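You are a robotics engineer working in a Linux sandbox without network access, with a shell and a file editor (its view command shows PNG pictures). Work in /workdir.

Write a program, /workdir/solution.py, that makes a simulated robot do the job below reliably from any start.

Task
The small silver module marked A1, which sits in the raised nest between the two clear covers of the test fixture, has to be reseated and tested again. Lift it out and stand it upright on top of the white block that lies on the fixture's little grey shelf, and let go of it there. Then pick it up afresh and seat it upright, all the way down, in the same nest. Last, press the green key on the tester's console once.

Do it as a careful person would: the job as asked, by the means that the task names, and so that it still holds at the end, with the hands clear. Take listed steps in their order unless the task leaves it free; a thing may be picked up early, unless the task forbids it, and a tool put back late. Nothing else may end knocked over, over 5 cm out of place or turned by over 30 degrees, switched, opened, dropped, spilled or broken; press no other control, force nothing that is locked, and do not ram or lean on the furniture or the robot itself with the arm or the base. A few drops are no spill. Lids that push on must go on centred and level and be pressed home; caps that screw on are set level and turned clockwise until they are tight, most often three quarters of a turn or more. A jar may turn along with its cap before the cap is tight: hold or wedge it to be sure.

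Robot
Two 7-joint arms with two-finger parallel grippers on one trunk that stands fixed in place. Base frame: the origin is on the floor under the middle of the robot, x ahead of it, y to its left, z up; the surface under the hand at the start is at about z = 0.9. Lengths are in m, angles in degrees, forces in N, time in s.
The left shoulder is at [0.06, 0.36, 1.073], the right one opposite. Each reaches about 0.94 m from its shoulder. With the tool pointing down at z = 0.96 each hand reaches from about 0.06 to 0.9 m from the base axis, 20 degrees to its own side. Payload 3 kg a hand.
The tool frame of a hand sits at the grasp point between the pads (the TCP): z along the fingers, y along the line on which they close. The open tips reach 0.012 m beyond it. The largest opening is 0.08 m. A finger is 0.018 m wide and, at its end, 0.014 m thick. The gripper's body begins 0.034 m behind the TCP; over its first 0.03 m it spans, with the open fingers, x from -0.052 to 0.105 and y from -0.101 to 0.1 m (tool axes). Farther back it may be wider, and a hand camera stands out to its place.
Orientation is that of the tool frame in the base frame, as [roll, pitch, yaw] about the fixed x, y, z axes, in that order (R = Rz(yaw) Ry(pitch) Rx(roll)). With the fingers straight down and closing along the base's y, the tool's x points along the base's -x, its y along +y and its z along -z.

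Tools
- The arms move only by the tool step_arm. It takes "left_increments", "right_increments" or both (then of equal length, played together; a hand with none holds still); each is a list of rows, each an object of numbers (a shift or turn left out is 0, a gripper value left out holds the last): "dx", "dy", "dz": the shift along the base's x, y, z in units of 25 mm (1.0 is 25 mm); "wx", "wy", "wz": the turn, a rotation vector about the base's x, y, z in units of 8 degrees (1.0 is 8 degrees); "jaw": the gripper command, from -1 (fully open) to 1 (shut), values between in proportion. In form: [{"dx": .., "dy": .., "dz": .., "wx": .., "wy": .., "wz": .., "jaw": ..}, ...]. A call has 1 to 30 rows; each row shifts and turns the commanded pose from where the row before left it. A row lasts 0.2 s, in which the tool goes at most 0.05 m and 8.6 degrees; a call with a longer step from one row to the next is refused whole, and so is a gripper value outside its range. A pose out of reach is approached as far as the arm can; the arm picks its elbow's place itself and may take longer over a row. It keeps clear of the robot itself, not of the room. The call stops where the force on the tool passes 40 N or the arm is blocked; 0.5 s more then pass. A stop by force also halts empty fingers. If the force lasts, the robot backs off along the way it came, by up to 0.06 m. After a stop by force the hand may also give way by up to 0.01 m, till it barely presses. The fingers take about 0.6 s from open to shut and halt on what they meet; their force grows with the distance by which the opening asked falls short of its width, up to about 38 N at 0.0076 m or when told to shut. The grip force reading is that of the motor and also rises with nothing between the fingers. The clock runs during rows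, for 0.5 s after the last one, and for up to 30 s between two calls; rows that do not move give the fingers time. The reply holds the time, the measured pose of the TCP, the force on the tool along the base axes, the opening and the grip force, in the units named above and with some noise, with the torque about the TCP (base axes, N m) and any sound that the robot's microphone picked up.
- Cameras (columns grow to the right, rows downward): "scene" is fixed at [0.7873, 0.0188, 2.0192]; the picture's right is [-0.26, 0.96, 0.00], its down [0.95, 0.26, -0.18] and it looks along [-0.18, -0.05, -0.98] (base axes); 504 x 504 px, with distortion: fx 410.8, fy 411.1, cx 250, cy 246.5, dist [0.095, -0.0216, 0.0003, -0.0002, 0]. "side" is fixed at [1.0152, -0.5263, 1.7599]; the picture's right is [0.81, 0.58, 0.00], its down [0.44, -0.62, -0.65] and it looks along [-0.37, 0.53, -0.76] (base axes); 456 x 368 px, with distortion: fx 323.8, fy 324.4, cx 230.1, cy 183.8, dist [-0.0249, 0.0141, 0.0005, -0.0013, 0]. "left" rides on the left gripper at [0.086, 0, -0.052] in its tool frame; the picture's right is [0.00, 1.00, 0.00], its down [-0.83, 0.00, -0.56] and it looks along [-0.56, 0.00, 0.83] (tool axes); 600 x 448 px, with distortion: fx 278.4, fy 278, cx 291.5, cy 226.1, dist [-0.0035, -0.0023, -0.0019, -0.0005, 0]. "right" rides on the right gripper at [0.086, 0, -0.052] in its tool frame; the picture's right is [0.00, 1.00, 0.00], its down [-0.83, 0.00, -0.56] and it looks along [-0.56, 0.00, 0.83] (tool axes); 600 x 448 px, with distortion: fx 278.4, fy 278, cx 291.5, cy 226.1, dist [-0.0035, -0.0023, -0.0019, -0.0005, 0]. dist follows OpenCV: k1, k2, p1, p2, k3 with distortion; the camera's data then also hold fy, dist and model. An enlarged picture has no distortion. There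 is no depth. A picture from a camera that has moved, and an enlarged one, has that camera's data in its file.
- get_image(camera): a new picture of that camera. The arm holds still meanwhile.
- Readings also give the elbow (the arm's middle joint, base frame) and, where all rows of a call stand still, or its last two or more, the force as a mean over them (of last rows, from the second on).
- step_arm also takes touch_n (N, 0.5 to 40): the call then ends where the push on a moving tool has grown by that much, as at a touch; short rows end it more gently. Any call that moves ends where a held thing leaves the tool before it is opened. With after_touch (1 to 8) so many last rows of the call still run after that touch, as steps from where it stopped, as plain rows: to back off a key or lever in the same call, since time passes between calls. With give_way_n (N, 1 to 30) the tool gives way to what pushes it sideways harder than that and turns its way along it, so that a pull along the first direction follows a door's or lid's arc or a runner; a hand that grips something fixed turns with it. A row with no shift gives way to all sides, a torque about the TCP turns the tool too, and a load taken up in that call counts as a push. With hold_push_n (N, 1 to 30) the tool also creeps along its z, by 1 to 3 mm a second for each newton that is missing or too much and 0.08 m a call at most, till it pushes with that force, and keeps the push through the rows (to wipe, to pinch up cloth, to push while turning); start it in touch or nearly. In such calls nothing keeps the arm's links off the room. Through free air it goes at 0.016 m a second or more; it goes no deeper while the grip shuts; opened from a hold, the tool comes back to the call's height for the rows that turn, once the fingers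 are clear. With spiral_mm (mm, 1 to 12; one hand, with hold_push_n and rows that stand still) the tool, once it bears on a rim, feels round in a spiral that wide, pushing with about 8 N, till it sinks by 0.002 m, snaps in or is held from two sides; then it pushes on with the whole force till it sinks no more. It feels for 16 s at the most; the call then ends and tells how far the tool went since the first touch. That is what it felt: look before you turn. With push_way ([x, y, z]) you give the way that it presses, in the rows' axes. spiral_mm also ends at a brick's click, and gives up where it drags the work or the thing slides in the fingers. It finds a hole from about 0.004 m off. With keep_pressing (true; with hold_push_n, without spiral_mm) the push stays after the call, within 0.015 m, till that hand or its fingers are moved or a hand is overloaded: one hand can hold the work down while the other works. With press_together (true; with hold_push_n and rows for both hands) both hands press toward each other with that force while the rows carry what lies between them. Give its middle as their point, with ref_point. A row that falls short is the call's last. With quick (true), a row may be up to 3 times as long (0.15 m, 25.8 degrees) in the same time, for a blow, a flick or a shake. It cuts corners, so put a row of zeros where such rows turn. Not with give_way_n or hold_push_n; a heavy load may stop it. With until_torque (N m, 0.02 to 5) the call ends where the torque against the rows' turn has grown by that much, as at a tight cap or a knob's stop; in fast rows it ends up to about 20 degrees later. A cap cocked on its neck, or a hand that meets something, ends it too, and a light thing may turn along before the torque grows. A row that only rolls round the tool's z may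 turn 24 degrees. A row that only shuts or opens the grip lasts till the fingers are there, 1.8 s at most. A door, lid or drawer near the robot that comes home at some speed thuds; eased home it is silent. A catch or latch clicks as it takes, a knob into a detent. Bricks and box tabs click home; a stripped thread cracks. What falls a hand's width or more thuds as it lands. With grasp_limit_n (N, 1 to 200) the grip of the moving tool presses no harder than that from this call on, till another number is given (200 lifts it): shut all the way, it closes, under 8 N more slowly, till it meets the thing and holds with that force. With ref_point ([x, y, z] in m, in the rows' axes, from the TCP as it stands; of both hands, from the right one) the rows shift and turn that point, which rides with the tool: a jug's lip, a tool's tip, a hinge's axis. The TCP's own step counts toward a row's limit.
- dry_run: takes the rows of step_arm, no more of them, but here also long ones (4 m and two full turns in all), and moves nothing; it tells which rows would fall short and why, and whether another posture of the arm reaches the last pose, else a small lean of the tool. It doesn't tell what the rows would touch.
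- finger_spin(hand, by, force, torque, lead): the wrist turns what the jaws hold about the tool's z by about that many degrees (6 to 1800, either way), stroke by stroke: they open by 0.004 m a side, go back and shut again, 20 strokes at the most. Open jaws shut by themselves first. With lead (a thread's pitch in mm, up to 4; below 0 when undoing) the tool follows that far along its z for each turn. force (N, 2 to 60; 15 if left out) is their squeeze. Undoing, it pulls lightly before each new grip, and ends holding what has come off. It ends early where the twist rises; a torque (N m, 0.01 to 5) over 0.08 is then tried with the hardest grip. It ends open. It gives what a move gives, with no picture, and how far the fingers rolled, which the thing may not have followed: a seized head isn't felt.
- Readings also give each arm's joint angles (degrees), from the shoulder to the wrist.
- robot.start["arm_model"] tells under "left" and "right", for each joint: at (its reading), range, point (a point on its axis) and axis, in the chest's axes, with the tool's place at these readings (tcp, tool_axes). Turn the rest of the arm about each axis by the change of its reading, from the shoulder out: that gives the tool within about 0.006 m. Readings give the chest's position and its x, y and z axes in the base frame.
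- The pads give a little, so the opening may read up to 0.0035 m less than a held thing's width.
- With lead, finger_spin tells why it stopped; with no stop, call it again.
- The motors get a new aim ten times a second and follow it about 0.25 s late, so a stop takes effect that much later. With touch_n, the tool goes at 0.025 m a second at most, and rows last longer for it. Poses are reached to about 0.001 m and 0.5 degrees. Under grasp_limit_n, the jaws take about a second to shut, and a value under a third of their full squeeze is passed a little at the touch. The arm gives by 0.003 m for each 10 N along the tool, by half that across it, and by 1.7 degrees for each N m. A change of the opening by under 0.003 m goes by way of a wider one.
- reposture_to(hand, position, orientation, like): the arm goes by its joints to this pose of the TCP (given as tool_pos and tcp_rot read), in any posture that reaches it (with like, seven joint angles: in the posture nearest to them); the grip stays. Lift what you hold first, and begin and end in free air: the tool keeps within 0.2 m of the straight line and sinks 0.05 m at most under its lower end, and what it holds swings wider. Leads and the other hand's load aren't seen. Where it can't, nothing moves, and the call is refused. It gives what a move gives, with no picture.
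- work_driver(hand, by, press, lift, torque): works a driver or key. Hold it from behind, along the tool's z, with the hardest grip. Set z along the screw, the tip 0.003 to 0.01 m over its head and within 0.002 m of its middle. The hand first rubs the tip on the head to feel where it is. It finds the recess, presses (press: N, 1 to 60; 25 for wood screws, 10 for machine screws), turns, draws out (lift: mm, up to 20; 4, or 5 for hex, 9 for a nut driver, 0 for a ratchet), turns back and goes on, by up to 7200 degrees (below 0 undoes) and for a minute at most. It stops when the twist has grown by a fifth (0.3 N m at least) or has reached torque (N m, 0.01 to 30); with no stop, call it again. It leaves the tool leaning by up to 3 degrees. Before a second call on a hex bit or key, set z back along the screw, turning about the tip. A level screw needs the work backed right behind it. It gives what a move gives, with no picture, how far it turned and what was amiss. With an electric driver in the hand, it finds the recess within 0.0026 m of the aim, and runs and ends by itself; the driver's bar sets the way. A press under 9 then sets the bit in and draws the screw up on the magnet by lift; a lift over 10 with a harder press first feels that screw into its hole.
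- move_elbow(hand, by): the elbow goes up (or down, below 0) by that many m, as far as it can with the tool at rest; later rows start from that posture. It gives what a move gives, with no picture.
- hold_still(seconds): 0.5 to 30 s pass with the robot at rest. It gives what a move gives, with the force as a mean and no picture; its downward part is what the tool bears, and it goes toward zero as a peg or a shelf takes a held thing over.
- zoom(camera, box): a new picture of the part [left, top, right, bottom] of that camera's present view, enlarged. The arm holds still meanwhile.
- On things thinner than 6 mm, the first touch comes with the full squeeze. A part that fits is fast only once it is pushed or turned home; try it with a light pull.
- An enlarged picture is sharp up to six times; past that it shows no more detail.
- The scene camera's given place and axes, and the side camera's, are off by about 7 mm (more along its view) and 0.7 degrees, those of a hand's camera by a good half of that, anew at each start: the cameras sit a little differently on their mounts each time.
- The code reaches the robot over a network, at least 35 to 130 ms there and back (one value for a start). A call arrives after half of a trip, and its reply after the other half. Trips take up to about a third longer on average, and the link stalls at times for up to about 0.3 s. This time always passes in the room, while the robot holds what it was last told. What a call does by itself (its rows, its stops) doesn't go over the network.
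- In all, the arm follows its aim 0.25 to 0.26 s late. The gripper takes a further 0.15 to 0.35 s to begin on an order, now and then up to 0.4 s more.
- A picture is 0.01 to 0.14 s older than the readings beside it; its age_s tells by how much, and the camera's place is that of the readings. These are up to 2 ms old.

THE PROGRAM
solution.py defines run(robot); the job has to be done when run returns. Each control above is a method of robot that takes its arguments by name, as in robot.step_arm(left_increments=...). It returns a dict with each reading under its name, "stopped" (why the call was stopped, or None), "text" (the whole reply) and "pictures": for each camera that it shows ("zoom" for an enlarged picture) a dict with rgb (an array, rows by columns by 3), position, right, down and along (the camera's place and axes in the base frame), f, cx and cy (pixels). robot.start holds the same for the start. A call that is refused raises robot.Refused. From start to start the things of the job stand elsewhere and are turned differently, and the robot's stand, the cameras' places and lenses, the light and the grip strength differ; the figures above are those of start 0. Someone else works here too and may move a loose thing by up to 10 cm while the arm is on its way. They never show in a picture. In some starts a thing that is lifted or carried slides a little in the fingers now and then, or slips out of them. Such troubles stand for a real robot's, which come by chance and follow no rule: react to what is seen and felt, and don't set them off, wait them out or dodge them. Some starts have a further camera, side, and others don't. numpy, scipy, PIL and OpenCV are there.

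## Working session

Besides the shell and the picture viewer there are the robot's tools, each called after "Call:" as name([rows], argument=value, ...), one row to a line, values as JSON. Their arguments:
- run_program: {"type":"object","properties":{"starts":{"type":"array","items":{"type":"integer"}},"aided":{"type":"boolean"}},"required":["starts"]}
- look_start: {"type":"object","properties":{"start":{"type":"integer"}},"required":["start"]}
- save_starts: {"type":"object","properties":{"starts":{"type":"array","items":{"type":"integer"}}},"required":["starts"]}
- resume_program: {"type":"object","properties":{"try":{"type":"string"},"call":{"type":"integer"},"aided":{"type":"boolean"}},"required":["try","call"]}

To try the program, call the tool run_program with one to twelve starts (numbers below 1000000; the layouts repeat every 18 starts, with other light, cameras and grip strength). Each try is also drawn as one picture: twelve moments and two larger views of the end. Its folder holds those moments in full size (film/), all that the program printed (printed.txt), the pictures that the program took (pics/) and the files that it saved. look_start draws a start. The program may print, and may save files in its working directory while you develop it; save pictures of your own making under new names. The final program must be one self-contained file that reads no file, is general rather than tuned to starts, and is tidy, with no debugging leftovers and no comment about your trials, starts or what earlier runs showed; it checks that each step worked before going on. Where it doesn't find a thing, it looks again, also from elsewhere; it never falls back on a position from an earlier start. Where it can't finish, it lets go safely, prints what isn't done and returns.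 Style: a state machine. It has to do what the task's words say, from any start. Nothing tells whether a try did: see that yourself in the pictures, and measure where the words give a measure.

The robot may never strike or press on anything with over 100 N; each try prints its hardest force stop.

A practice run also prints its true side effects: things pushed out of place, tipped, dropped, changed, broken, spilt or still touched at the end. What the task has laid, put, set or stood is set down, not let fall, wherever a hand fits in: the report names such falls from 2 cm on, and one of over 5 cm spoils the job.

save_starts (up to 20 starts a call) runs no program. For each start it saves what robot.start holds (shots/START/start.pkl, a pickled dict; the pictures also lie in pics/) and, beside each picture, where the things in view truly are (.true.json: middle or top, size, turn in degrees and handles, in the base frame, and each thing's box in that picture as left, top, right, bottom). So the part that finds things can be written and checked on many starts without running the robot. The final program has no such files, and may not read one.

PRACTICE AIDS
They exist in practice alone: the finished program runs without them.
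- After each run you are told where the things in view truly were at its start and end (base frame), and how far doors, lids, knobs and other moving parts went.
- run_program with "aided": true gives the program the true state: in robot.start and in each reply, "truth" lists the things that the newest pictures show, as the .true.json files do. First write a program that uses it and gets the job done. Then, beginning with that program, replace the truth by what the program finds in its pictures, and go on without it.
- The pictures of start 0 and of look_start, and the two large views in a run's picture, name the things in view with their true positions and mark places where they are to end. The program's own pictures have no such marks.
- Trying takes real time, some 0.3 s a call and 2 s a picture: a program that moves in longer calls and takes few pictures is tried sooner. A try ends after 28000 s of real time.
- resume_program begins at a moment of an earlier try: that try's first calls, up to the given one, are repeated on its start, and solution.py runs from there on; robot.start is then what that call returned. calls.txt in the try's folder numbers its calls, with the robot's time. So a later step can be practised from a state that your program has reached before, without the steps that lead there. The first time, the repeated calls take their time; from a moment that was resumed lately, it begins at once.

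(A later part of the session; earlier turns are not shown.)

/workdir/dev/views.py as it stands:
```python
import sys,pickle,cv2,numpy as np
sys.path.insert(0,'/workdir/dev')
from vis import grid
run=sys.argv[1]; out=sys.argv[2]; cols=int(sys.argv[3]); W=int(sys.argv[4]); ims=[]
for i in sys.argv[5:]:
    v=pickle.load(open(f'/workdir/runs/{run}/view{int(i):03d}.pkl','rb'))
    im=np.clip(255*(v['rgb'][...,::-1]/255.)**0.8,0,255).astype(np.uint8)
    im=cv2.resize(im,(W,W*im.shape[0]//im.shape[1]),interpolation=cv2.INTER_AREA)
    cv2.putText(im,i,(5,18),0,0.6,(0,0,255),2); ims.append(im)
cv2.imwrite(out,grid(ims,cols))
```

```bash
cd /workdir && cat src/p0_head.py src/p1_geometry.py src/p2_things.py; cat dev/trace.py dev/drop.py; cat build.sh
```

```text
"""Reseat module A1 and test it again.

The right hand lifts the module out of its nest, stands it on the white block, lets go, picks it up
afresh and seats it; the left hand then presses the green key. Things are found by fitting their edges
in the pictures of the hand cameras. After each release, and after a slip, the module is looked at
again, and the next move is planned from where and how it really lies.
"""
import collections
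import contextlib
import enum
import functools
import itertools

import cv2
import numpy as np
from scipy.optimize import least_squares
from scipy.spatial import ConvexHull
from scipy.spatial.transform import Rotation

MM = 0.001
X, Y, Z = np.eye(3)


# ---------------------------------------------------------------- geometry

def frame(position=(0, 0, 0), rotation=np.eye(3)):
    """A pose as a 4 x 4 matrix."""
    pose = np.eye(4)
    pose[:3, :3], pose[:3, 3] = rotation, position
    return pose


def turn(axis, degrees):
    return Rotation.from_rotvec(np.radians(degrees) * np.asarray(axis, float)).as_matrix()


def shifted(pose, by):
    return frame(by) @ pose


def nudges(steps):
    """Poses from rows of a shift (m) and a rotation vector (rad)."""
    steps = np.atleast_2d(steps)
    poses = np.tile(np.eye(4), (len(steps), 1, 1))
    poses[:, :3, :3] = Rotation.from_rotvec(steps[:, 3:]).as_matrix()
    poses[:, :3, 3] = steps[:, :3]
    return poses


def place(pose, points):
    """Points carried from the axes of a pose, or of a stack of poses, to those outside."""
    points = np.asarray(points, float)
    moved = np.atleast_2d(points) @ np.swapaxes(pose[..., :3, :3], -1, -2) + pose[..., None, :3, 3]
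    return moved[..., 0, :] if points.ndim == 1 else moved


def unit(vectors):
    return vectors / (np.linalg.norm(vectors, axis=-1, keepdims=True) + 1e-12)


def angle(a, b):
    return np.degrees(np.arccos(np.clip(unit(a) @ unit(b), -1, 1)))


def heading(pose):
    return np.degrees(np.arctan2(pose[1, 0] - pose[0, 1], pose[0, 0] + pose[1, 1]))


def levelled(pose):
    return frame(pose[:3, 3], turn(Z, heading(pose)))


def along(a, b, spacing):
    """Evenly spaced points between two points, and the direction at each."""
    count = max(1, int(round(np.linalg.norm(b - a) / spacing)))
    share = (np.arange(count)[:, None] + 0.5) / count
    return a + share * (b - a), np.tile(unit(b - a), (count, 1))


class Solid:
    """A convex body."""

    def __init__(self, corners):
        self.corners = np.asarray(corners, float)
        self.planes = np.unique(ConvexHull(self.corners).equations.round(6), axis=0)

    def at(self, pose):
        return Solid(place(pose, self.corners))

    def gap(self, points):
        """How far the points are outside (below 0: inside)."""
        return (points @ self.planes[:, :3].T + self.planes[:, 3]).max(-1)

    def hides(self, points, eye):
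        near = points @ self.planes[:, :3].T + self.planes[:, 3] + 0.1 * MM
        far = self.planes[:, :3] @ eye + self.planes[:, 3] + 0.1 * MM
        with np.errstate(divide='ignore', invalid='ignore'):
            crossing = near / (near - far)
        enters = np.where(near > far, crossing, 0).max(1)
        leaves = np.where(near < far, crossing, 1).min(1)
        return np.maximum(enters, 0) < np.minimum(leaves, 1)

    def edges(self):
        touching = np.abs(self.corners @ self.planes[:, :3].T + self.planes[:, 3]) < 0.01 * MM
        return [(self.corners[i], self.corners[j])
                for i, j in itertools.combinations(range(len(self.corners)), 2)
                if (touching[i] & touching[j]).sum() >= 2]


def box(xs, ys, zs):
    """A box from its limits in mm."""
    return Solid(np.array(list(itertools.product(xs, ys, zs))) * MM)


class Shape:
    """What a thing looks like: points on the edges of its solids and on the outlines of its marks.

    A mark is a closed outline in mm, with its brighter side to the left as seen from outside
    if it is `shaded`.
    """

    def __init__(self, solids, spacing, shaded=(), plain=(), hiding=()):
        self.solids = list(solids) + list(hiding)
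        pieces = [(*self._creases(solids, a, b, spacing), False) for solid in solids for a, b in solid.edges()]
        for outlines, signed in ((shaded, True), (plain, False)):
            for outline in outlines:
                outline = np.asarray(outline) * MM
                pieces += [(*along(a, b, spacing * 0.7), signed) for a, b in zip(outline, np.roll(outline, -1, 0))]
        self.points = np.vstack([points for points, _, _ in pieces])
        self.tangents = np.vstack([tangents for _, tangents, _ in pieces])
        self.signed = np.concatenate([np.full(len(points), signed) for points, _, signed in pieces])
        self.middle = (self.points.min(0) + self.points.max(0)) / 2

    @staticmethod
    def _creases(solids, a, b, spacing):
        """The points of an edge at which the joined solids are neither flat nor closed."""
        points, tangents = along(a, b, spacing)
        across = np.linalg.svd(tangents[:1])[2][1:]
        round_it = np.radians(np.arange(3.0, 360, 10))
        ring = points[:, None] + 0.1 * MM * np.column_stack([np.cos(round_it), np.sin(round_it)]) @ across
        filled = np.any([solid.gap(ring) < 0 for solid in solids], 0).sum(1)
        keep = (filled != 18) & (filled != 36)
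        return points[keep], tangents[keep]

    def visible(self, pose, view):
        """Indices of the points that the view should show."""
        eye = place(np.linalg.inv(pose), view.pose[:3, 3])
        world = place(pose, self.points)
        shown = view.holds(world) & (np.abs((unit(self.points - eye) * self.tangents).sum(1)) < 0.95)
        for solid in self.solids:
            shown &= ~solid.hides(self.points, eye)
        for solid in view.hiding:
            shown &= ~solid.hides(world, view.pose[:3, 3])
        return np.flatnonzero(shown)


# ---------------------------------------------------------------- the things (mm, in their own axes)

LETTERS = [  # "A1" about its middle: the A, its hole, the 1
    [(-4.52, -2.48), (-2.68, 2.48), (-1.46, 2.48), (0.36, -2.48), (-0.66, -2.48), (-1.08, -1.21),
     (-3.06, -1.21), (-3.5, -2.48)],
    [(-2.84, -0.49), (-1.32, -0.49), (-2.08, 1.79)],
    [(1.02, -2.48), (1.02, -1.76), (2.3, -1.76), (2.3, 1.7), (1.08, 0.9), (1.08, 1.66), (2.28, 2.48),
     (3.24, 2.48), (3.24, -1.76), (4.4, -1.76), (4.4, -2.48)]]
LABELS = [  # middle of the letters, their right, their up, their scale, the label's half width, bottom and top
    ((-10.15, 0, 23.45), -Y, X, 1.0, (5.5, -4, 4)),
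    ((-19.8, 0, 8.2), -Y, Z, 1.0, (5.5, -4, 4)),
    ((-6.6, -12.65, 14.77), X, Z, 1.28, (10, -7.05, 3.95)),
    ((-6.6, 12.65, 14.77), -X, Z, 1.28, (10, -7.05, 3.95))]


def circle(middle, a, b, radius):
    round_it = np.radians(np.arange(0, 360, 20))[:, None]
    return middle + radius * (np.cos(round_it) * a + np.sin(round_it) * b)


def module_shape():
    """The module: the origin is under its middle, its plug looks along -x."""
    side = [(-15, 0), (20.2, 0), (20.2, 13.9), (14, 23), (-15, 23)]
    solids = [Solid(np.array([(x, y, z) for x, z in side for y in (-12.4, 12.4)]) * MM),
              box((-19.5, -14), (-12.4, 12.4), (0, 13.7)), box((-19.5, -14), (-8.25, 8.25), (14.5, 22.1))]
    ridge = [(6.15, 23), (12, 23), (9.9, 27), (6.15, 27)]
    solids += [Solid(np.array([(x, s * y, z) for x in (-11.4, 12.7) for y, z in ridge]) * MM) for s in (1, -1)]
    printed = []
    for middle, right, up, scale, (half, low, high) in LABELS:
        flat = [[(-half, low), (half, low), (half, high), (-half, high)]] + [np.array(o) * scale for o in LETTERS]
        printed += [middle + np.array(outline) @ [right, up] for outline in flat]
    round_ones = [circle((20.6, 0, 10.1), Y, Z, 3)] + [circle((11.45, y, 15.8), X, Z, 4.6) for y in (-12.9, 12.9)]
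    screws = [box((8, 15), (12 * s, 15 * s), (12.3, 19.3)) for s in (1, -1)]
    return Shape(solids, MM, printed, round_ones, screws)


def hand_solids(opening):
    """The fingers and then the rest of a hand, in tool axes."""
    inner = opening / MM / 2
    root = [(inner + 5, -7), (inner + 15, -7), (inner + 28, -36), (inner + 10, -36)]
    solids = []
    for s in (1, -1):
        solids += [box((-9, 9), (s * inner, s * (inner + 14)), (-9, 12)),
                   Solid(np.array([(x, s * y, z) for x in (-10, 10) for y, z in root]) * MM)]
    palm = [(x, y, z) for y in (-101, 101) for x, z in ((-22, -35), (22, -35), (-32, -105), (32, -105))]
    return solids + [Solid(np.array(palm) * MM), box((66, 105), (-20, 20), (-75, -34)),
                     box((20, 90), (-10, 10), (-110, -60)), box((-52, -25), (-25, 25), (-110, -45)),
                     box((-50, 50), (-50, 50), (-270, -105))]


MODULE = module_shape()
MODULE_BOX = box((-19.5, 20.2), (-12.5, 12.5), (-0.5, 27))
BLOCK_HEIGHT = 18.5
BLOCK_BOX = box((-39.5, 39.5), (-25, 25), (-BLOCK_HEIGHT, 0))
BLOCK = Shape([BLOCK_BOX], 3 * MM, [[(-39.5, -25, 0), (39.5, -25, 0), (39.5, 25, 0), (-39.5, 25, 0)]])
KEY_WIDTH, KEY_PITCH, KEY_HEIGHT = 18 * MM, 52 * MM, 16 * MM  # the height is over the nest

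# The fixture has the axes of the seated module.
PLATE_TOP, SHELF_TOP = -44.5, 6.5
SHELF = box((-232, -168), (71, 181), (0.5, SHELF_TOP))
SHELF_MIDDLE = SHELF.corners.mean(0)
BAR = box((-87, -74), (-62, 45), (6, 10))
COVERS = [box((-68, 30), (41 * s, 155 * s), (-6, -3)) for s in (1, -1)]
NEST = [box((-25.5, 25), (13.3 * s, 21 * s), (-8, 4.5)) for s in (1, -1)] + [box((-25.5, -21), (-21, 21), (-8, 12.5))]
FIXTURE = Shape([SHELF, BAR, *COVERS], 8 * MM,
                plain=[[(-246, -237, PLATE_TOP), (114, -237, PLATE_TOP), (114, 256, PLATE_TOP), (-246, 256, PLATE_TOP)]])
OBSTACLES = [
    box((-600, 120), (-250, 900), (-100, PLATE_TOP - 3)), box((-246, 114), (-237, 256), (-60, PLATE_TOP)),
    SHELF, box((-207, -193), (73, 87), (-45, 1)), box((-207, -193), (165, 179), (-45, 1)),
    BAR, box((-84, -68), (-62, 62), (-45, 6)), *COVERS, box((-72, 30), (-157, 157), (-45, -6)), *NEST,
    box((-103, -68), (77, 140), (-9, -2)), box((-103, -68), (-140, -77), (-9, -2)),      # handles
    box((22, 26), (11, 15), (0, 27)), box((19, 26), (-26, -19), (0, 16)),                # pins of the nest
    box((28, 200), (-10, 10), (-45, 19)), box((33, 103), (70, 90), (-45, 0)),            # probe, stop
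    box((0, 103), (-103, -70), (-45, 9)), box((200, 400), (-400, 400), (-100, 600)),     # hook, gantry
    box((-105, 60), (195, 280), (-45, 40)), box((-70, 30), (-300, -180), (-45, 40)),     # clamps
    box((-60, 50), (265, 350), (-45, 900))]                                              # post


# ---- development only
import builtins, pickle, warnings, time as _time
warnings.filterwarnings('ignore','Gimbal')
def _log(*a):
    with open('log.txt','a') as f: builtins.print(*a,file=f)
def _show(T):
    return 'None' if T is None else f"{np.round(T[:3,3]*1000,1)}{np.round(Rotation.from_matrix(T[:3,:3]).as_euler('xyz',degrees=True),1)}"
def print(*a):
    builtins.print(*a); _log('PRINT',*a)
def _wrap(name):
    f=getattr(Job,name)
    def g(self,*a,**k):
        t=_time.time(); _log('>',name,'t',self.right.reply.get('t'))
        r=f(self,*a,**k)
        extra={'find_fixture':lambda:_show(self.fixture),'find_nest':lambda:_show(self.fixture)+' mount '+_show(self.right.camera.mount),'find_block':lambda:_show(self.block),
               'plan':lambda:self.move and f'cost {self.move.cost:.2f} pick {np.round(bearing(self.move.pick))} open {self.move.opening} esc {self.move.escape} put {np.round(bearing(self.move.target@np.linalg.inv(self.move.grip.held)))} target {_show(self.move.target)}',
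               'inspect':lambda:_show(self.module),'search':lambda:_show(self.module),'find_key':lambda:self.key,'stand':lambda:_show(self.block)+' held '+_show(self.held)+' at '+_show(self.right.pose@self.held),
               'seat':lambda:'held '+_show(self.held)+' at '+_show(np.linalg.inv(self.fixture)@self.right.pose@self.held)}.get(name,lambda:'')()
        _log('<',name,r.name,f'{_time.time()-t:.0f}s',extra); return r
    setattr(Job,name,g)
for _s in State:
    if _s is not State.END: _wrap(_s.name.lower())
_step=Arm.step
def _step2(self,rows,**k):
    try: return _step(self,rows,**k)
    finally: _log('   step',self.side,len(rows),k or '',np.round(self.pose[:3,3]*1000,1),np.round(bearing(self.pose)),'F',self.read('force'),'op',self.read('opening'),self.reply['stopped'] or '',self.reply.get('heard',''))
Arm.step=_step2
_views=[]
_picture=Arm.picture
def _picture2(self,*a,**k):
    v=_picture(self,*a,**k); _views.append(dict(rgb=v.rgb,given=v.given,mount=self.camera.mount,f=v.f,centre=v.centre,hiding=[s.corners for s in v.hiding],side=self.side))
    pickle.dump(_views[-1],open(f'view{len(_views)-1:03d}.pkl','wb')); _log('   picture',len(_views)-1); return v
Arm.picture=_picture2
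_fm=find_module
def find_module(view,spot,guess=None):
    r=_fm(view,spot,guess); _log('   module',_show(r),'' if r is None else round(fit(MODULE,[view],r,spread(1,1,1),0.5*MM)[1],2)); return r
_se=search
def search(shape,*a,**k):
    r=_se(shape,*a,**k); _log('   search',_show(r[0]),round(r[1],2)); return r
_reaches=Arm.reaches
def _reaches2(self,path):
    r=_reaches(self,path)
    if not r: _log('   unreachable',np.round(path[-1][:3,3]*1000),np.round(bearing(path[-1])))
    return r
Arm.reaches=_reaches2


# ---- development only: let the module go somewhere on a carry
_rng=np.random.default_rng(int(_time.time()*1000)%100000)
_D=dict(left=4,n=0,armed=False)
_carry=Job.carry
def _carry2(self):
    _D['n']+=1; _D['armed']=_D['left']>0 and _rng.uniform()<0.75
    try: return _carry(self)
    finally: _D['armed']=False
Job.carry=_carry2
_step3=Arm.step
def _step4(self,rows,**k):
    if _D['armed'] and self.holding:
        _D['armed']=False; _D['left']-=1; i=max(0,int(_rng.uniform(0,0.95)*(len(rows)-2))-1)
        rows=[dict(r) for r in rows]+[{},{},{}]; rows[i]['jaw']=1-2*(self.read('opening')+0.006)/0.08; rows[i+4]['jaw']=1.0
        _log('PRINT forced drop in carry',_D['n'],'row',i,'of',len(rows)-5)
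        _step3(self,rows,**k); self.holding=False; raise Dropped
    return _step3(self,rows,**k)
Arm.step=_step4
#!/bin/bash
cd /workdir; cat src/p0_head.py src/p1_geometry.py src/p2_things.py src/p3_vision.py src/p4_motion.py src/p5_job.py "$@" > solution.py; python3 -c "import ast;ast.parse(open('/workdir/solution.py').read())" && wc -l solution.py
```

```bash
cd /workdir && cat src/p3_vision.py; grep -n "^[<>]\|PRINT" runs/016_start17/log.txt | head -60 | cut -c1-150
```

```text
# ---------------------------------------------------------------- seeing

class Camera:
    """A hand camera, with the correction for how it really sits on its mount."""

    def __init__(self):
        self.mount = np.eye(4)


class View:
    """One picture with its edges."""

    WAYS = 16

    def __init__(self, picture, camera, hiding=()):
        self.rgb, self.camera, self.hiding = picture['rgb'], camera, hiding
        axes = np.column_stack([picture['right'], picture['down'], picture['along']])
        self.given = frame(picture['position'], Rotation.from_matrix(axes).as_matrix())
        self.f, self.centre = picture['f'], np.array([picture['cx'], picture['cy']])
        self.size = np.array(self.rgb.shape[1::-1])
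        self.grey = np.log(self.rgb.mean(2, dtype=np.float32) + 12)
        smooth = cv2.GaussianBlur(self.grey, (0, 0), 1.2)
        self.slope = np.dstack([cv2.Sobel(smooth, -1, 1, 0), cv2.Sobel(smooth, -1, 0, 1)]) / 8
        self.faint = max(2.5 * float(np.percentile(np.linalg.norm(self.slope, axis=2), 35)), 0.004)
        self._distances = None

    @property
    def pose(self):
        return self.given @ self.camera.mount

    def pixels(self, local):
        return self.centre + self.f * local[..., :2] / np.maximum(local[..., 2:], 1e-3)

    def project(self, points):
        return self.pixels(place(np.linalg.inv(self.pose), points))

    def ray(self, pixels):
        flat = (np.asarray(pixels) - self.centre) / self.f
        return unit(np.concatenate([flat, np.ones_like(flat[..., :1])], -1) @ self.pose[:3, :3].T)

    def scale(self, point):
        """Pixels to the metre at a point."""
        return self.f / np.linalg.norm(point - self.pose[:3, 3])

    def holds(self, points):
        pixels = self.project(points)
        return ((pixels > 3) & (pixels < self.size - 4)).all(-1)

    def evidence(self, blur):
        """At half size, for each way that an edge may run: how near such an edge is, the more if it is strong."""
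        if self._distances is None:
            slope = (self.slope * (100 / self.faint)).clip(-30000, 30000).astype(np.int16)
            way = np.arctan2(self.slope[..., 0], -self.slope[..., 1])
            runs = [np.cos(way - 2 * np.pi * k / self.WAYS) > 0.94 for k in range(self.WAYS)]
            edges = [cv2.Canny(slope[..., 0].copy(), slope[..., 1].copy(), low, 1.6 * low, L2gradient=True) > 0
                     for low in (100, 350)]
            self._distances = np.array([[cv2.distanceTransform(np.uint8(~(edge & run)), cv2.DIST_L2, 3)[::2, ::2]
                                         for run in runs] for edge in edges]).clip(0, 1e4)
        signed = (1 / (1 + (self._distances / np.float32(max(blur, 1.5))) ** 2)).mean(0)
        either = np.maximum(signed, np.roll(signed, self.WAYS // 2, 0))
        return np.array([either - either.mean(0), signed - signed.mean(0)])

    def outline(self, shape, poses, chosen):
        """Pixels of the chosen points of a shape, and the way that its edges run there."""
        relative = np.linalg.inv(self.pose) @ poses
        pixels = self.pixels(place(relative, shape.points[chosen]))
        ahead = self.pixels(place(relative, shape.points[chosen] + 0.2 * MM * shape.tangents[chosen]))
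        return pixels, ahead - pixels

    def match(self, shape, pose, chosen, reach):
        """For each chosen point: its normal, the nearest fitting edge along it, and how clear that edge is."""
        pixels, runs = self.outline(shape, pose, chosen)
        normals = unit(runs[:, ::-1] * [1, -1])
        offsets = np.arange(-int(reach) - 1, int(reach) + 2)
        line = (pixels[:, None] + offsets[:, None] * normals[:, None]).astype(np.float32)
        slope = cv2.remap(self.slope, line[..., 0], line[..., 1], cv2.INTER_LINEAR)
        rise = (slope * normals[:, None]).sum(2)
        rise = np.where(shape.signed[chosen, None], rise, np.abs(rise))
        before, middle, after = rise[:, :-2], rise[:, 1:-1], rise[:, 2:]
        peak = (middle > before) & (middle >= after) & (middle > 0.9 * np.linalg.norm(slope[:, 1:-1], axis=2))
        clear = np.where(peak, middle ** 2 / (middle ** 2 + self.faint ** 2), 0)
        best = (clear * np.abs(middle) ** 0.3 / (1 + (2 * offsets[1:-1] / reach) ** 2)).argmax(1)
        before, middle, after, clear = (a[np.arange(len(best)), best] for a in (before, middle, after, clear))
        fine = 0.5 * (before - after) / np.minimum(before - 2 * middle + after, -1e-9)
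        return normals, pixels + normals * (offsets[best + 1] + fine.clip(-1, 1))[:, None], clear


def spread(shift, tilt, yaw, rise=None):
    """How far a pose may be off in its own axes, from mm and degrees."""
    return np.array([shift * MM, shift * MM, (shift if rise is None else rise) * MM, *np.radians([tilt, tilt, yaw])])


def about(shape, steps):
    """Nudges that turn a shape about its middle."""
    return frame(shape.middle) @ nudges(steps) @ frame(-shape.middle)


def fit(shape, views, pose, slack, reach):
    """Pull a shape on to the edges within `reach` (m). Returns its pose and the share of its edges that were found."""
    probes, moved = about(shape, np.vstack([np.zeros(6), np.eye(6) * 1e-5])), np.zeros(6)
    for shrink in (1, 0.7, 0.5, 0.35, 0.25, 0.2, 0.2):
        rows, misses, weights, found = [], [], [], []
        for view in views:
            chosen = shape.visible(pose, view)
            if len(chosen) < 20:
                continue
            width = max(reach * shrink * view.scale(pose[:3, 3]), 2.5)
            normals, targets, clear = view.match(shape, pose, chosen, width)
            across = ((view.project(place(pose @ probes, shape.points[chosen])) - targets) * normals).sum(2)
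            rows.append((across[1:] - across[0]).T / 1e-5 * slack)
            misses.append(across[0])
            weights.append(clear / (1 + (3 * across[0] / width) ** 2) / width ** 2)
            found.append(clear)
        if not rows:
            return pose, 0.0
        rows, misses, weights = np.vstack(rows), np.concatenate(misses), np.concatenate(weights)
        step = -np.linalg.solve((rows.T * weights) @ rows + np.eye(6), (rows.T * weights) @ misses + moved)
        moved += step
        pose = pose @ about(shape, step * slack)[0]
    return pose, float(np.concatenate(found).mean())


def calibrate(shape, views, poses):
    """Correct the camera's mount so that the poses of a level thing found in single views become one; returns it."""
    camera, matches = views[0].camera, []
    for view, pose in zip(views, poses):
        chosen = shape.visible(pose, view)
        normals, targets, clear = view.match(shape, pose, chosen, 3)
        weights = clear / (0.05 * MM * view.scale(pose[:3, 3]) * np.sqrt(len(chosen)))
        matches.append((view, shape.points[chosen], normals * weights[:, None], targets))
    slack = np.concatenate([spread(20, 0.2, 5), spread(2.5, 0.35, 0.35, 6)])

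    def misses(guess):
        nudge, camera.mount = nudges((guess * slack).reshape(2, 6))
        pose = levelled(poses[-1]) @ nudge
        return np.concatenate([guess] + [((view.project(place(pose, points)) - targets) * normals).sum(1)
                                         for view, points, normals, targets in matches])

    nudge, camera.mount = nudges((least_squares(misses, np.zeros(12)).x * slack).reshape(2, 6))
    return levelled(poses[-1]) @ nudge


def search(shape, views, guesses, slack, grain, tries=8000):
    """Find a shape within `slack` of any of the guesses, down to `grain` (m). Returns as fit does."""
    random, spot = np.random.default_rng(0), guesses[0][:3, 3]
    shown = [[random.permutation(shape.visible(guess, view))[:200] for view in views] for guess in guesses]
    stiffness = []  # how far the edges move in the pictures (m at the thing) for a step of one slack
    for guess, points in zip(guesses, shown):
        probes = guess @ about(shape, np.vstack([np.zeros(6), np.diag(slack) / 100]))
        pixels = np.hstack([view.outline(shape, probes, chosen)[0].reshape(7, -1) / view.scale(spot)
                            for view, chosen in zip(views, points)])
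        moves = (pixels[1:] - pixels[0]) * 100
        stiffness.append(2 * moves @ moves.T / max(moves.shape[1], 1))
    blur = grain
    while np.prod(np.maximum(np.linalg.eigvalsh(stiffness[0]) / blur ** 2, 1)) > tries ** 2 / 16:
        blur *= 1.1

    def best_of(k, steps, count):
        poses, total = guesses[k] @ about(shape, steps * slack), np.zeros(len(steps))
        for view, chosen, evidence in zip(views, shown[k], maps):
            pixels, runs = view.outline(shape, poses, chosen)
            column, row = np.moveaxis((pixels.clip(0, view.size - 2) / 2 + 0.5).astype(int), -1, 0)
            way = np.rint(np.arctan2(runs[..., 1], runs[..., 0]) / (2 * np.pi) * View.WAYS).astype(int) % View.WAYS
            inside = ((pixels > 0) & (pixels < view.size)).all(-1)
            total += (evidence[shape.signed[chosen].astype(int), way, row, column] * inside).sum(1)
        return [(total[i] / max(sum(map(len, shown[k])), 50), k, steps[i]) for i in np.argsort(-total)[:count]]

    maps = [view.evidence(blur * view.scale(spot)) for view in views]
    climbers = [entry for k in range(len(guesses)) for _ in range(tries // 2000)
                for entry in best_of(k, random.uniform(-1, 1, (2000, 6)), 40)]
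    for round_ in range(6 + int(np.log(blur / grain) / np.log(1.3))):
        climbers.sort(key=lambda entry: -entry[0])
        del climbers[max(6, int(100 * 0.7 ** round_)):]
        maps = [view.evidence(blur * view.scale(spot)) for view in views]
        for i, (_, k, step) in enumerate(climbers):
            strides = random.multivariate_normal(np.zeros(6), np.linalg.inv(stiffness[k] / blur ** 2 + 4 * np.eye(6)), 80)
            strides *= np.linspace(0, 1, 80)[:, None] ** 0.5
            climbers[i], = best_of(k, (step + strides).clip(-1, 1), 1)
        blur = max(blur / 1.3, grain)
    return max((fit(shape, views, guesses[k] @ about(shape, step * slack)[0], slack, 2 * grain)
                for _, k, step in climbers), key=lambda result: result[1])


def read_letters(view, scale):
    """Each "A1" in a view, as the affine map from the letters' own mm to pixels; `scale` is roughly in px/m."""
    to_canvas = np.array([[4, 0, 21], [0, -4, 13], [0, 0, 1.0]])
    drawn = [cv2.fillPoly(np.zeros((216, 344), np.float32), [np.int32(np.rint(np.array(o) * [32, -32] + [171.5, 107.5]))
                                                             for o in outlines], 1) for outlines in (LETTERS[:2], LETTERS)]
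    drawn = [cv2.resize(canvas, (43, 27), interpolation=cv2.INTER_AREA) for canvas in drawn]
    template = -cv2.GaussianBlur(drawn[1], (0, 0), 0.8)
    spots = np.mgrid[:27, :43][::-1].reshape(2, -1).T
    turns = [turn(Z, degrees)[:2, :2] for degrees in range(0, 360, 8)]
    trials = []  # canvas to a blob's own axes, with the blob as the A alone or as both letters
    for canvas in drawn:
        middle = np.average(spots, 0, canvas.ravel())
        whiten = np.linalg.inv(np.linalg.cholesky(np.cov(spots.T, aweights=canvas.ravel())))
        trials += [turned @ np.column_stack([whiten, -whiten @ middle]) for turned in turns]
    trials = np.array(trials)
    sparse = trials @ np.column_stack([spots, np.ones(len(spots))])[::3].T
    wanted = unit(template.ravel()[::3] - template.ravel()[::3].mean())

    grey, side = cv2.GaussianBlur(view.grey, (0, 0), 0.7), int(1.6 * MM * scale) * 2 + 1
    disc = cv2.getStructuringElement(cv2.MORPH_ELLIPSE, (side, side))
    depth = cv2.morphologyEx(grey, cv2.MORPH_BLACKHAT, disc)
    _, blobs, boxes, _ = cv2.connectedComponentsWithStats(np.uint8(depth > np.maximum(cv2.dilate(depth, disc) / 2, 0.1)))
    found = []
    for index, (left, top, width, height, area) in enumerate(boxes):
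        if not max(20, 2 * (MM * scale) ** 2) < area < 80 * (MM * scale) ** 2:
            continue
        pixels = np.argwhere(blobs[top:top + height, left:left + width] == index)[:, ::-1] + [left, top]
        middle, root = pixels.mean(0), np.linalg.cholesky(np.cov(pixels.T) + 0.1 * np.eye(2))
        if np.linalg.cond(root) > 5:
            continue
        where = (root @ sparse + middle[:, None]).astype(np.float32)
        patches = cv2.remap(grey, where[:, 0], where[:, 1], cv2.INTER_LINEAR, borderMode=cv2.BORDER_REPLICATE)
        likeness = unit(patches - patches.mean(1, keepdims=True)) @ wanted
        if likeness.max() < 0.5:
            continue
        warp = np.float32(root @ trials[likeness.argmax()] + np.column_stack([np.zeros((2, 2)), middle]))
        try:
            likeness, warp = cv2.findTransformECC(template, grey, warp, cv2.MOTION_AFFINE, (3, 40, 1e-4), None, 1)
        except cv2.error:
            continue
        if likeness > 0.85 and np.linalg.det(warp[:, :2]) > 0:
            found.append((likeness, warp @ to_canvas))
    return [warp for _, warp in sorted(found, key=lambda entry: -entry[0])]


def poses_from_letters(view, warp):
    """The module's poses that would show these letters: two for each of its labels."""
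    corners = np.array([[-4, -2], [4, -2], [4, 2], [-4, 2.0]])
    flat = (corners @ warp[:, :2].T + warp[:, 2] - view.centre) / view.f
    poses = []
    for middle, right, up, scale, _ in LABELS:
        label = frame(np.array(middle) * MM, np.column_stack([right, up, np.cross(right, up)]))
        points = np.column_stack([corners * scale * MM, np.zeros(4)])
        _, turns, shifts, _ = cv2.solvePnPGeneric(points, flat, np.eye(3), None, flags=cv2.SOLVEPNP_IPPE)
        poses += [view.pose @ nudges(np.vstack([shift, turned]).ravel())[0] @ np.linalg.inv(label)
                  for turned, shift in zip(turns, shifts)]
    return poses


def find_module(view, spot, guess=None):
    """The module's pose in a view that looks at `spot`, from its letters or from a close guess; else None."""
    def fitted(poses, reach):
        results = [fit(MODULE, [view], pose, spread(8, 15, 15), reach) for pose in poses]
        return sorted(((pose, share, (share - 0.4) * len(MODULE.visible(pose, view))) for pose, share in results),
                      key=lambda result: -result[2])

    trials = [pose for warp in read_letters(view, view.scale(spot))[:2] for pose in poses_from_letters(view, warp)]
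    rough = fitted(trials + ([] if guess is None else [guess]), 2 * MM)
    for pose, share, support in fitted([pose for pose, _, _ in rough[:3]], 1.5 * MM)[:1]:
        if share > 0.65 and support > 100:
            return pose
    return None


def coloured_discs(view, hues):
    """Middle (px) and diameter (px) of each roundish patch with a hue in the given range (degrees)."""
    grey_world = view.rgb / np.float32(view.rgb.mean((0, 1)) / view.rgb.mean()) ** 0.5 / 255
    hue, saturation, _ = cv2.split(cv2.cvtColor(cv2.GaussianBlur(grey_world, (0, 0), 0.8), cv2.COLOR_RGB2HSV))
    mask = np.uint8((hue > hues[0]) & (hue < hues[1]) & (saturation > 0.27))
    discs = []
    for contour in cv2.findContours(mask, cv2.RETR_EXTERNAL, cv2.CHAIN_APPROX_NONE)[0]:
        moments, (_, radius) = cv2.moments(contour), cv2.minEnclosingCircle(contour)
        if moments['m00'] > max(8, 0.45 * np.pi * radius ** 2):
            middle = np.array([moments['m10'], moments['m01']]) / moments['m00']
            discs.append((middle, 2 * np.sqrt(moments['m00'] / np.pi) + 1))
    return discs


def find_key(view, height):
    """The green key, taken to be at about this height: a green disc of a key's size beside a blue one; else None."""
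    def keys(hues):
        eye, spots = view.pose[:3, 3], []
        for middle, diameter in coloured_discs(view, hues):
            ray = view.ray(middle)
            spot = eye + ray * (height - eye[2]) / min(ray[2], -0.05)
            if 0.6 < diameter / view.scale(spot) / KEY_WIDTH < 1.6:
                spots.append(spot)
        return spots

    pairs = [(abs(np.linalg.norm(green - blue) / KEY_PITCH - 1), green)
             for green in keys((90, 175)) for blue in keys((195, 250))]
    off, green = min(pairs, key=lambda pair: pair[0], default=(1, None))
    return green if off < 0.25 else None


def crossing(eyes, spots):
    """The point nearest to the lines of sight from the eyes through the spots."""
    across = [np.eye(3) - np.outer(ray, ray) for ray in unit(np.array(spots) - eyes)]
    return np.linalg.solve(sum(across), sum(matrix @ eye for matrix, eye in zip(across, eyes)))
1:> find_fixture t 0.0
5:< find_fixture FIND_NEST 15s [ 840.  -275.4  952.7][0.  0.  0.3]
6:> find_nest t 0.0
22:< find_nest FIND_BLOCK 34s [ 847.7 -279.4  948. ][ 0.   0.  -0.4] mount [2.8 0.9 4.9][-0.1 -0.5  0.4]
23:> find_block t 25.6
27:< find_block PLAN 13s [ 645.3 -150.7  973.1][ 0.   0.  91.3]
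28:> plan t 28.9
29:< plan PICK 5s cost 3.16 pick [ -0. -17. 180.] open 0.045 esc [0. 0. 0.] put [ -0. -17. 180.] target [ 644.9 -150.7  973.6][ 0.   0.  -0.4]
30:> pick t 28.9
42:< pick CARRY 16s 
43:> carry t 51.0
44:PRINT forced drop in carry 1 row 4 of 15
46:PRINT The module slipped out of the fingers.
47:> search t 55.6
91:< search FIND_BLOCK 65s [ 660.2 -280.9  922.9][ 66.1 -89.7 -74.5]
92:> find_block t 104.1
96:< find_block PLAN 13s [ 645.4 -150.9  973.1][ 0.   0.  91.5]
97:> plan t 111.2
98:< plan PICK 6s cost 6.01 pick [  7. -48. 177.] open 0.055 esc [0. 0. 0.] put [  0.  43. 180.] target [ 645.  -150.9  973.6][ 0.   0.  -0.4]
99:> pick t 111.2
110:< pick CARRY 17s 
111:> carry t 132.2
112:PRINT forced drop in carry 2 row 3 of 16
114:PRINT The module slipped out of the fingers.
115:> search t 138.1
117:PRINT SEARCH was cut short: the arm fell short
119:> search t 140.8
121:PRINT SEARCH was cut short: the arm fell short
123:> search t 142.8
125:PRINT SEARCH was cut short: the arm fell short
127:> search t 144.5
129:PRINT SEARCH was cut short: the arm fell short
131:> search t 146.6
133:PRINT SEARCH was cut short: the arm fell short
135:> search t 148.3
137:PRINT SEARCH was cut short: the arm fell short
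139:> search t 150.0
141:PRINT SEARCH was cut short: the arm fell short
143:> search t 151.7
145:PRINT SEARCH was cut short: the arm fell short
147:> search t 153.5
149:PRINT SEARCH was cut short: the arm fell short
151:> search t 155.0
153:PRINT SEARCH was cut short: the arm fell short
155:> search t 156.5
157:PRINT SEARCH was cut short: the arm fell short
159:> search t 158.1
161:PRINT SEARCH was cut short: the arm fell short
163:> search t 159.8
165:PRINT SEARCH was cut short: the arm fell short
167:> give_up t 161.3
168:< give_up WITHDRAW 0s 
169:> withdraw t 161.3
172:< withdraw END 6s 
173:PRINT Not done: standing the module on the block, seating the module, pressing the green key.
```

```bash
cd /workdir && grep -v "picture\|unreachable" runs/016_start7/log.txt | cut -c1-200 | tail -60; ls runs/016_start7; cat dev/t15.py
```

```text
   step right 5  [ 676.1 -367.2  923.9] [ -3. -17. 169.] F [0.0, -1.4, 0.1] op 0.0244  
   step right 5  [ 677.9 -367.1  943.6] [ -3. -17. 169.] F [-0.7, 0.0, -0.9] op 0.0244  
< pick CARRY 18s 
> carry t 92.7
PRINT forced drop in carry 2 row 4 of 10
   step right 15  [ 643.9 -193.4 1030.9] [ -0. -17. 180.] F [0.1, 0.3, 0.4] op 0.0001  
PRINT The module slipped out of the fingers.
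> search t 96.3
   step right 5  [ 642.4 -191.4 1069.8] [ -0. -17. 180.] F [-0.5, -1.1, -0.4] op 0.0001  
   step right 5  [ 642.5 -191.4 1069.8] [ -0. -17. 180.] F [-0.5, -0.1, 0.3] op 0.0796  
   step right 5  [ 671.1 -292.4 1123.8] [  0. -17. 180.] F [-0.5, -0.7, 0.2] op 0.0796  
   module [ 708.5 -257.4  922.5][-97.4  -7.7  76. ] 0.81
   step right 6  [ 679.9 -251.3 1008.1] [  0. -17. 180.] F [-0.5, -1.1, 0.4] op 0.0796  
   module [ 707.9 -256.3  919.2][-95.   -7.7  76.8] 0.76
   step right 15  [ 669.2 -262.  1002.9] [  0. -17.  90.] F [-0.9, -0.1, -0.3] op 0.0796  
   module [ 706.9 -256.1  917.5][-89.6  -7.1  76.8] 0.83
< search FIND_BLOCK 23s [ 706.9 -256.1  917.5][-89.8  -7.2  76.6]
> find_block t 109.3
   step right 15  [ 644.1 -203.8 1083.6] [  0. -17. 180.] F [0.5, -0.4, 1.0] op 0.0796  
   search [ 649.6 -192.8  972.7][-0.4  0.3 77.1] 0.93
< find_block PLAN 11s [ 649.6 -192.8  972.7][ 0.   0.  77.1]
> plan t 114.7
< plan PICK 3s cost 6.11 pick [ 10.  11. -13.] open 0.06 esc [0. 0. 0.] put [ 13.  -0. -90.] target [ 649.2 -206.1  985.2][-90.    0.   -0.2]
> pick t 114.7
   step right 30  [ 708.2 -263.4  976.1] [ 10.  11. -13.] F [0.3, 0.4, -0.8] op 0.0796  
   step right 5  [ 708.  -263.4  976.3] [ 10.  11. -13.] F [-0.2, 0.3, -0.4] op 0.0597  
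   module [ 707.3 -256.3  917.2][-90.3  -7.1  76.5] 0.88
   step right 5  [ 705.1 -260.5  953.9] [ 10.  11. -13.] F [0.5, 0.1, -0.2] op 0.0597  
   step right 15 {'touch_n': 6} [ 700.9 -255.6  924.1] [ 10.  11. -13.] F [-0.6, 0.6, -0.3] op 0.0597  
   step right 5  [ 701.  -255.5  924.1] [ 10.  11. -13.] F [-0.3, -0.5, 0.6] op 0.0399  
   step right 5  [ 701.9 -256.   944.2] [ 10.  11. -13.] F [0.4, 0.2, -0.5] op 0.0399  
< pick CARRY 18s 
> carry t 137.1
PRINT forced drop in carry 3 row 2 of 16
   step right 21  [ 649.3 -197.  1030. ] [ 13.  -0. -90.] F [-0.2, -0.3, 0.0] op 0.0001  
PRINT The module slipped out of the fingers.
> search t 141.9
   step right 5  [ 648.2 -195.6 1070.8] [ 13.  -0. -90.] F [-0.4, -0.8, 0.0] op 0.0001  
   step right 5  [ 648.2 -195.5 1070.7] [ 13.  -0. -90.] F [0.8, 0.2, 0.9] op 0.0799  
   step right 41  [ 682.7 -239.2 1124.3] [ -0. -17. 180.] F [0.2, 1.1, 0.9] op 0.0799  
   module [ 742.  -255.9  904.1][ 0.3 -0.3 80.2] 0.87
   step right 6  [ 726.2 -258.1 1004.9] [ -0. -17. 180.] F [0.3, 0.2, -0.4] op 0.0799  
   module [ 742.7 -256.   903.2][ 0.5  0.8 80.3] 0.85
   step right 16  [ 742.  -263.1 1003.7] [ 0. -0. 90.] F [-0.3, -0.7, 0.3] op 0.0799  
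   module [ 743.  -255.8  903.1][ 0.1 -0.4 80.2] 0.75
< search FIND_BLOCK 28s [ 743.  -255.8  903. ][ 0.  -0.1 80.1]
> find_block t 163.4
   step right 16  [ 645.  -202.  1085.1] [ -0. -17. 180.] F [-0.5, 0.2, -0.2] op 0.0799  
   search [ 649.5 -192.8  972.5][ 0.3 -0.4 77. ] 0.93
< find_block PLAN 12s [ 649.5 -192.8  972.5][ 0.  0. 77.]
> plan t 168.7
PRINT The hand cannot get at the module where it lies.
< plan GIVE_UP 6s cost 6.11 pick [ 10.  11. -13.] open 0.06 esc [0. 0. 0.] put [ 13.  -0. -90.] target [ 649.2 -206.1  985.2][-90.    0.   -0.2]
> give_up t 168.7
< give_up WITHDRAW 0s 
> withdraw t 168.7
   step right 28  [ 590.9 -273.6 1245.4] [-0. -0. -0.] F [0.1, 0.5, 0.9] op 0.0799  
   step left 4  [ 549.3  360.1 1249.8] [-0. -0.  0.] F [0.4, 0.5, 0.2] op 0.0799  
< withdraw END 12s 
PRINT Not done: standing the module on the block, seating the module, pressing the green key.
calls.txt
film
film.png
log.txt
pics
printed.txt
solution.py
view000.pkl
view001.pkl
view002.pkl
view003.pkl
view004.pkl
view005.pkl
view006.pkl
view007.pkl
view008.pkl
view009.pkl
view010.pkl
view011.pkl
view012.pkl
view013.pkl
view014.pkl
view015.pkl
view016.pkl
view017.pkl
view018.pkl
view019.pkl
view020.pkl
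view021.pkl
view022.pkl
view023.pkl
view024.pkl
view025.pkl
view026.pkl
view027.pkl
view028.pkl
view029.pkl
import os; os.environ['OMP_NUM_THREADS']='1'; os.environ['OPENBLAS_NUM_THREADS']='1'
import sys; sys.path.insert(0,'/workdir/dev')
from vis import *
import itertools,time,multiprocessing as mp
S=parts('p0_head','p1_geometry','p2_things','p3_vision','p4_motion')
fx=S.frame([.8479,-.3291,.9475]); bl=S.frame([.649,-.179,.9724],S.turn(S.Z,90)); room=S.Room(fx,bl)
RESTS=dict(up=np.eye(3),l=S.turn(S.X,90),r=S.turn(S.X,-90),down=S.turn(S.X,180),a=S.turn(S.Y,90),b=S.turn(S.Y,-90))
def one(k):
    rng=np.random.default_rng(k)
    while True:
        name=rng.choice(list(RESTS),p=[.35,.2,.2,.11,.07,.07]); A=S.turn(S.Z,rng.uniform(0,360))@RESTS[name]
        c=S.MODULE_BOX.corners@A.T; foot=np.array([*c.mean(0)[:2],c[:,2].min()])
        xy=np.array([rng.uniform(-.26,-.09),rng.uniform(-.09,.11)])
        m=fx@S.frame(np.array([*xy,-.0444])-foot,A)
        if room.clearance(np.array([S.MODULE_BOX.corners]),m,m)>0: break
    t=time.time(); mv=next(S.moves(room,m,S.block_targets(fx,bl)),None)
    return name,np.round(xy*1000),round(S.heading(S.frame(rotation=A@RESTS[name].T))),mv and round(mv.cost,1),round(time.time()-t)
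if __name__=='__main__':
    with mp.Pool(2) as p: r=p.map(one,range(120))
    print(sum(x[3] is None for x in r),'of',len(r),'max time',max(x[4] for x in r))
    for x in sorted((x for x in r if x[3] is None),key=lambda x:x[1][1]): print(*x)
```

```bash
cd /workdir && python3 dev/views.py 016_start7 /tmp/v.png 2 700 26 27 28 29; ls runs/016_start7/film
```

```text
00_0s.png
01_13s.png
02_29s.png
03_44s.png
04_58s.png
05_71s.png
06_89s.png
07_102s.png
08_119s.png
09_134s.png
10_163s.png
11_183s.png
```

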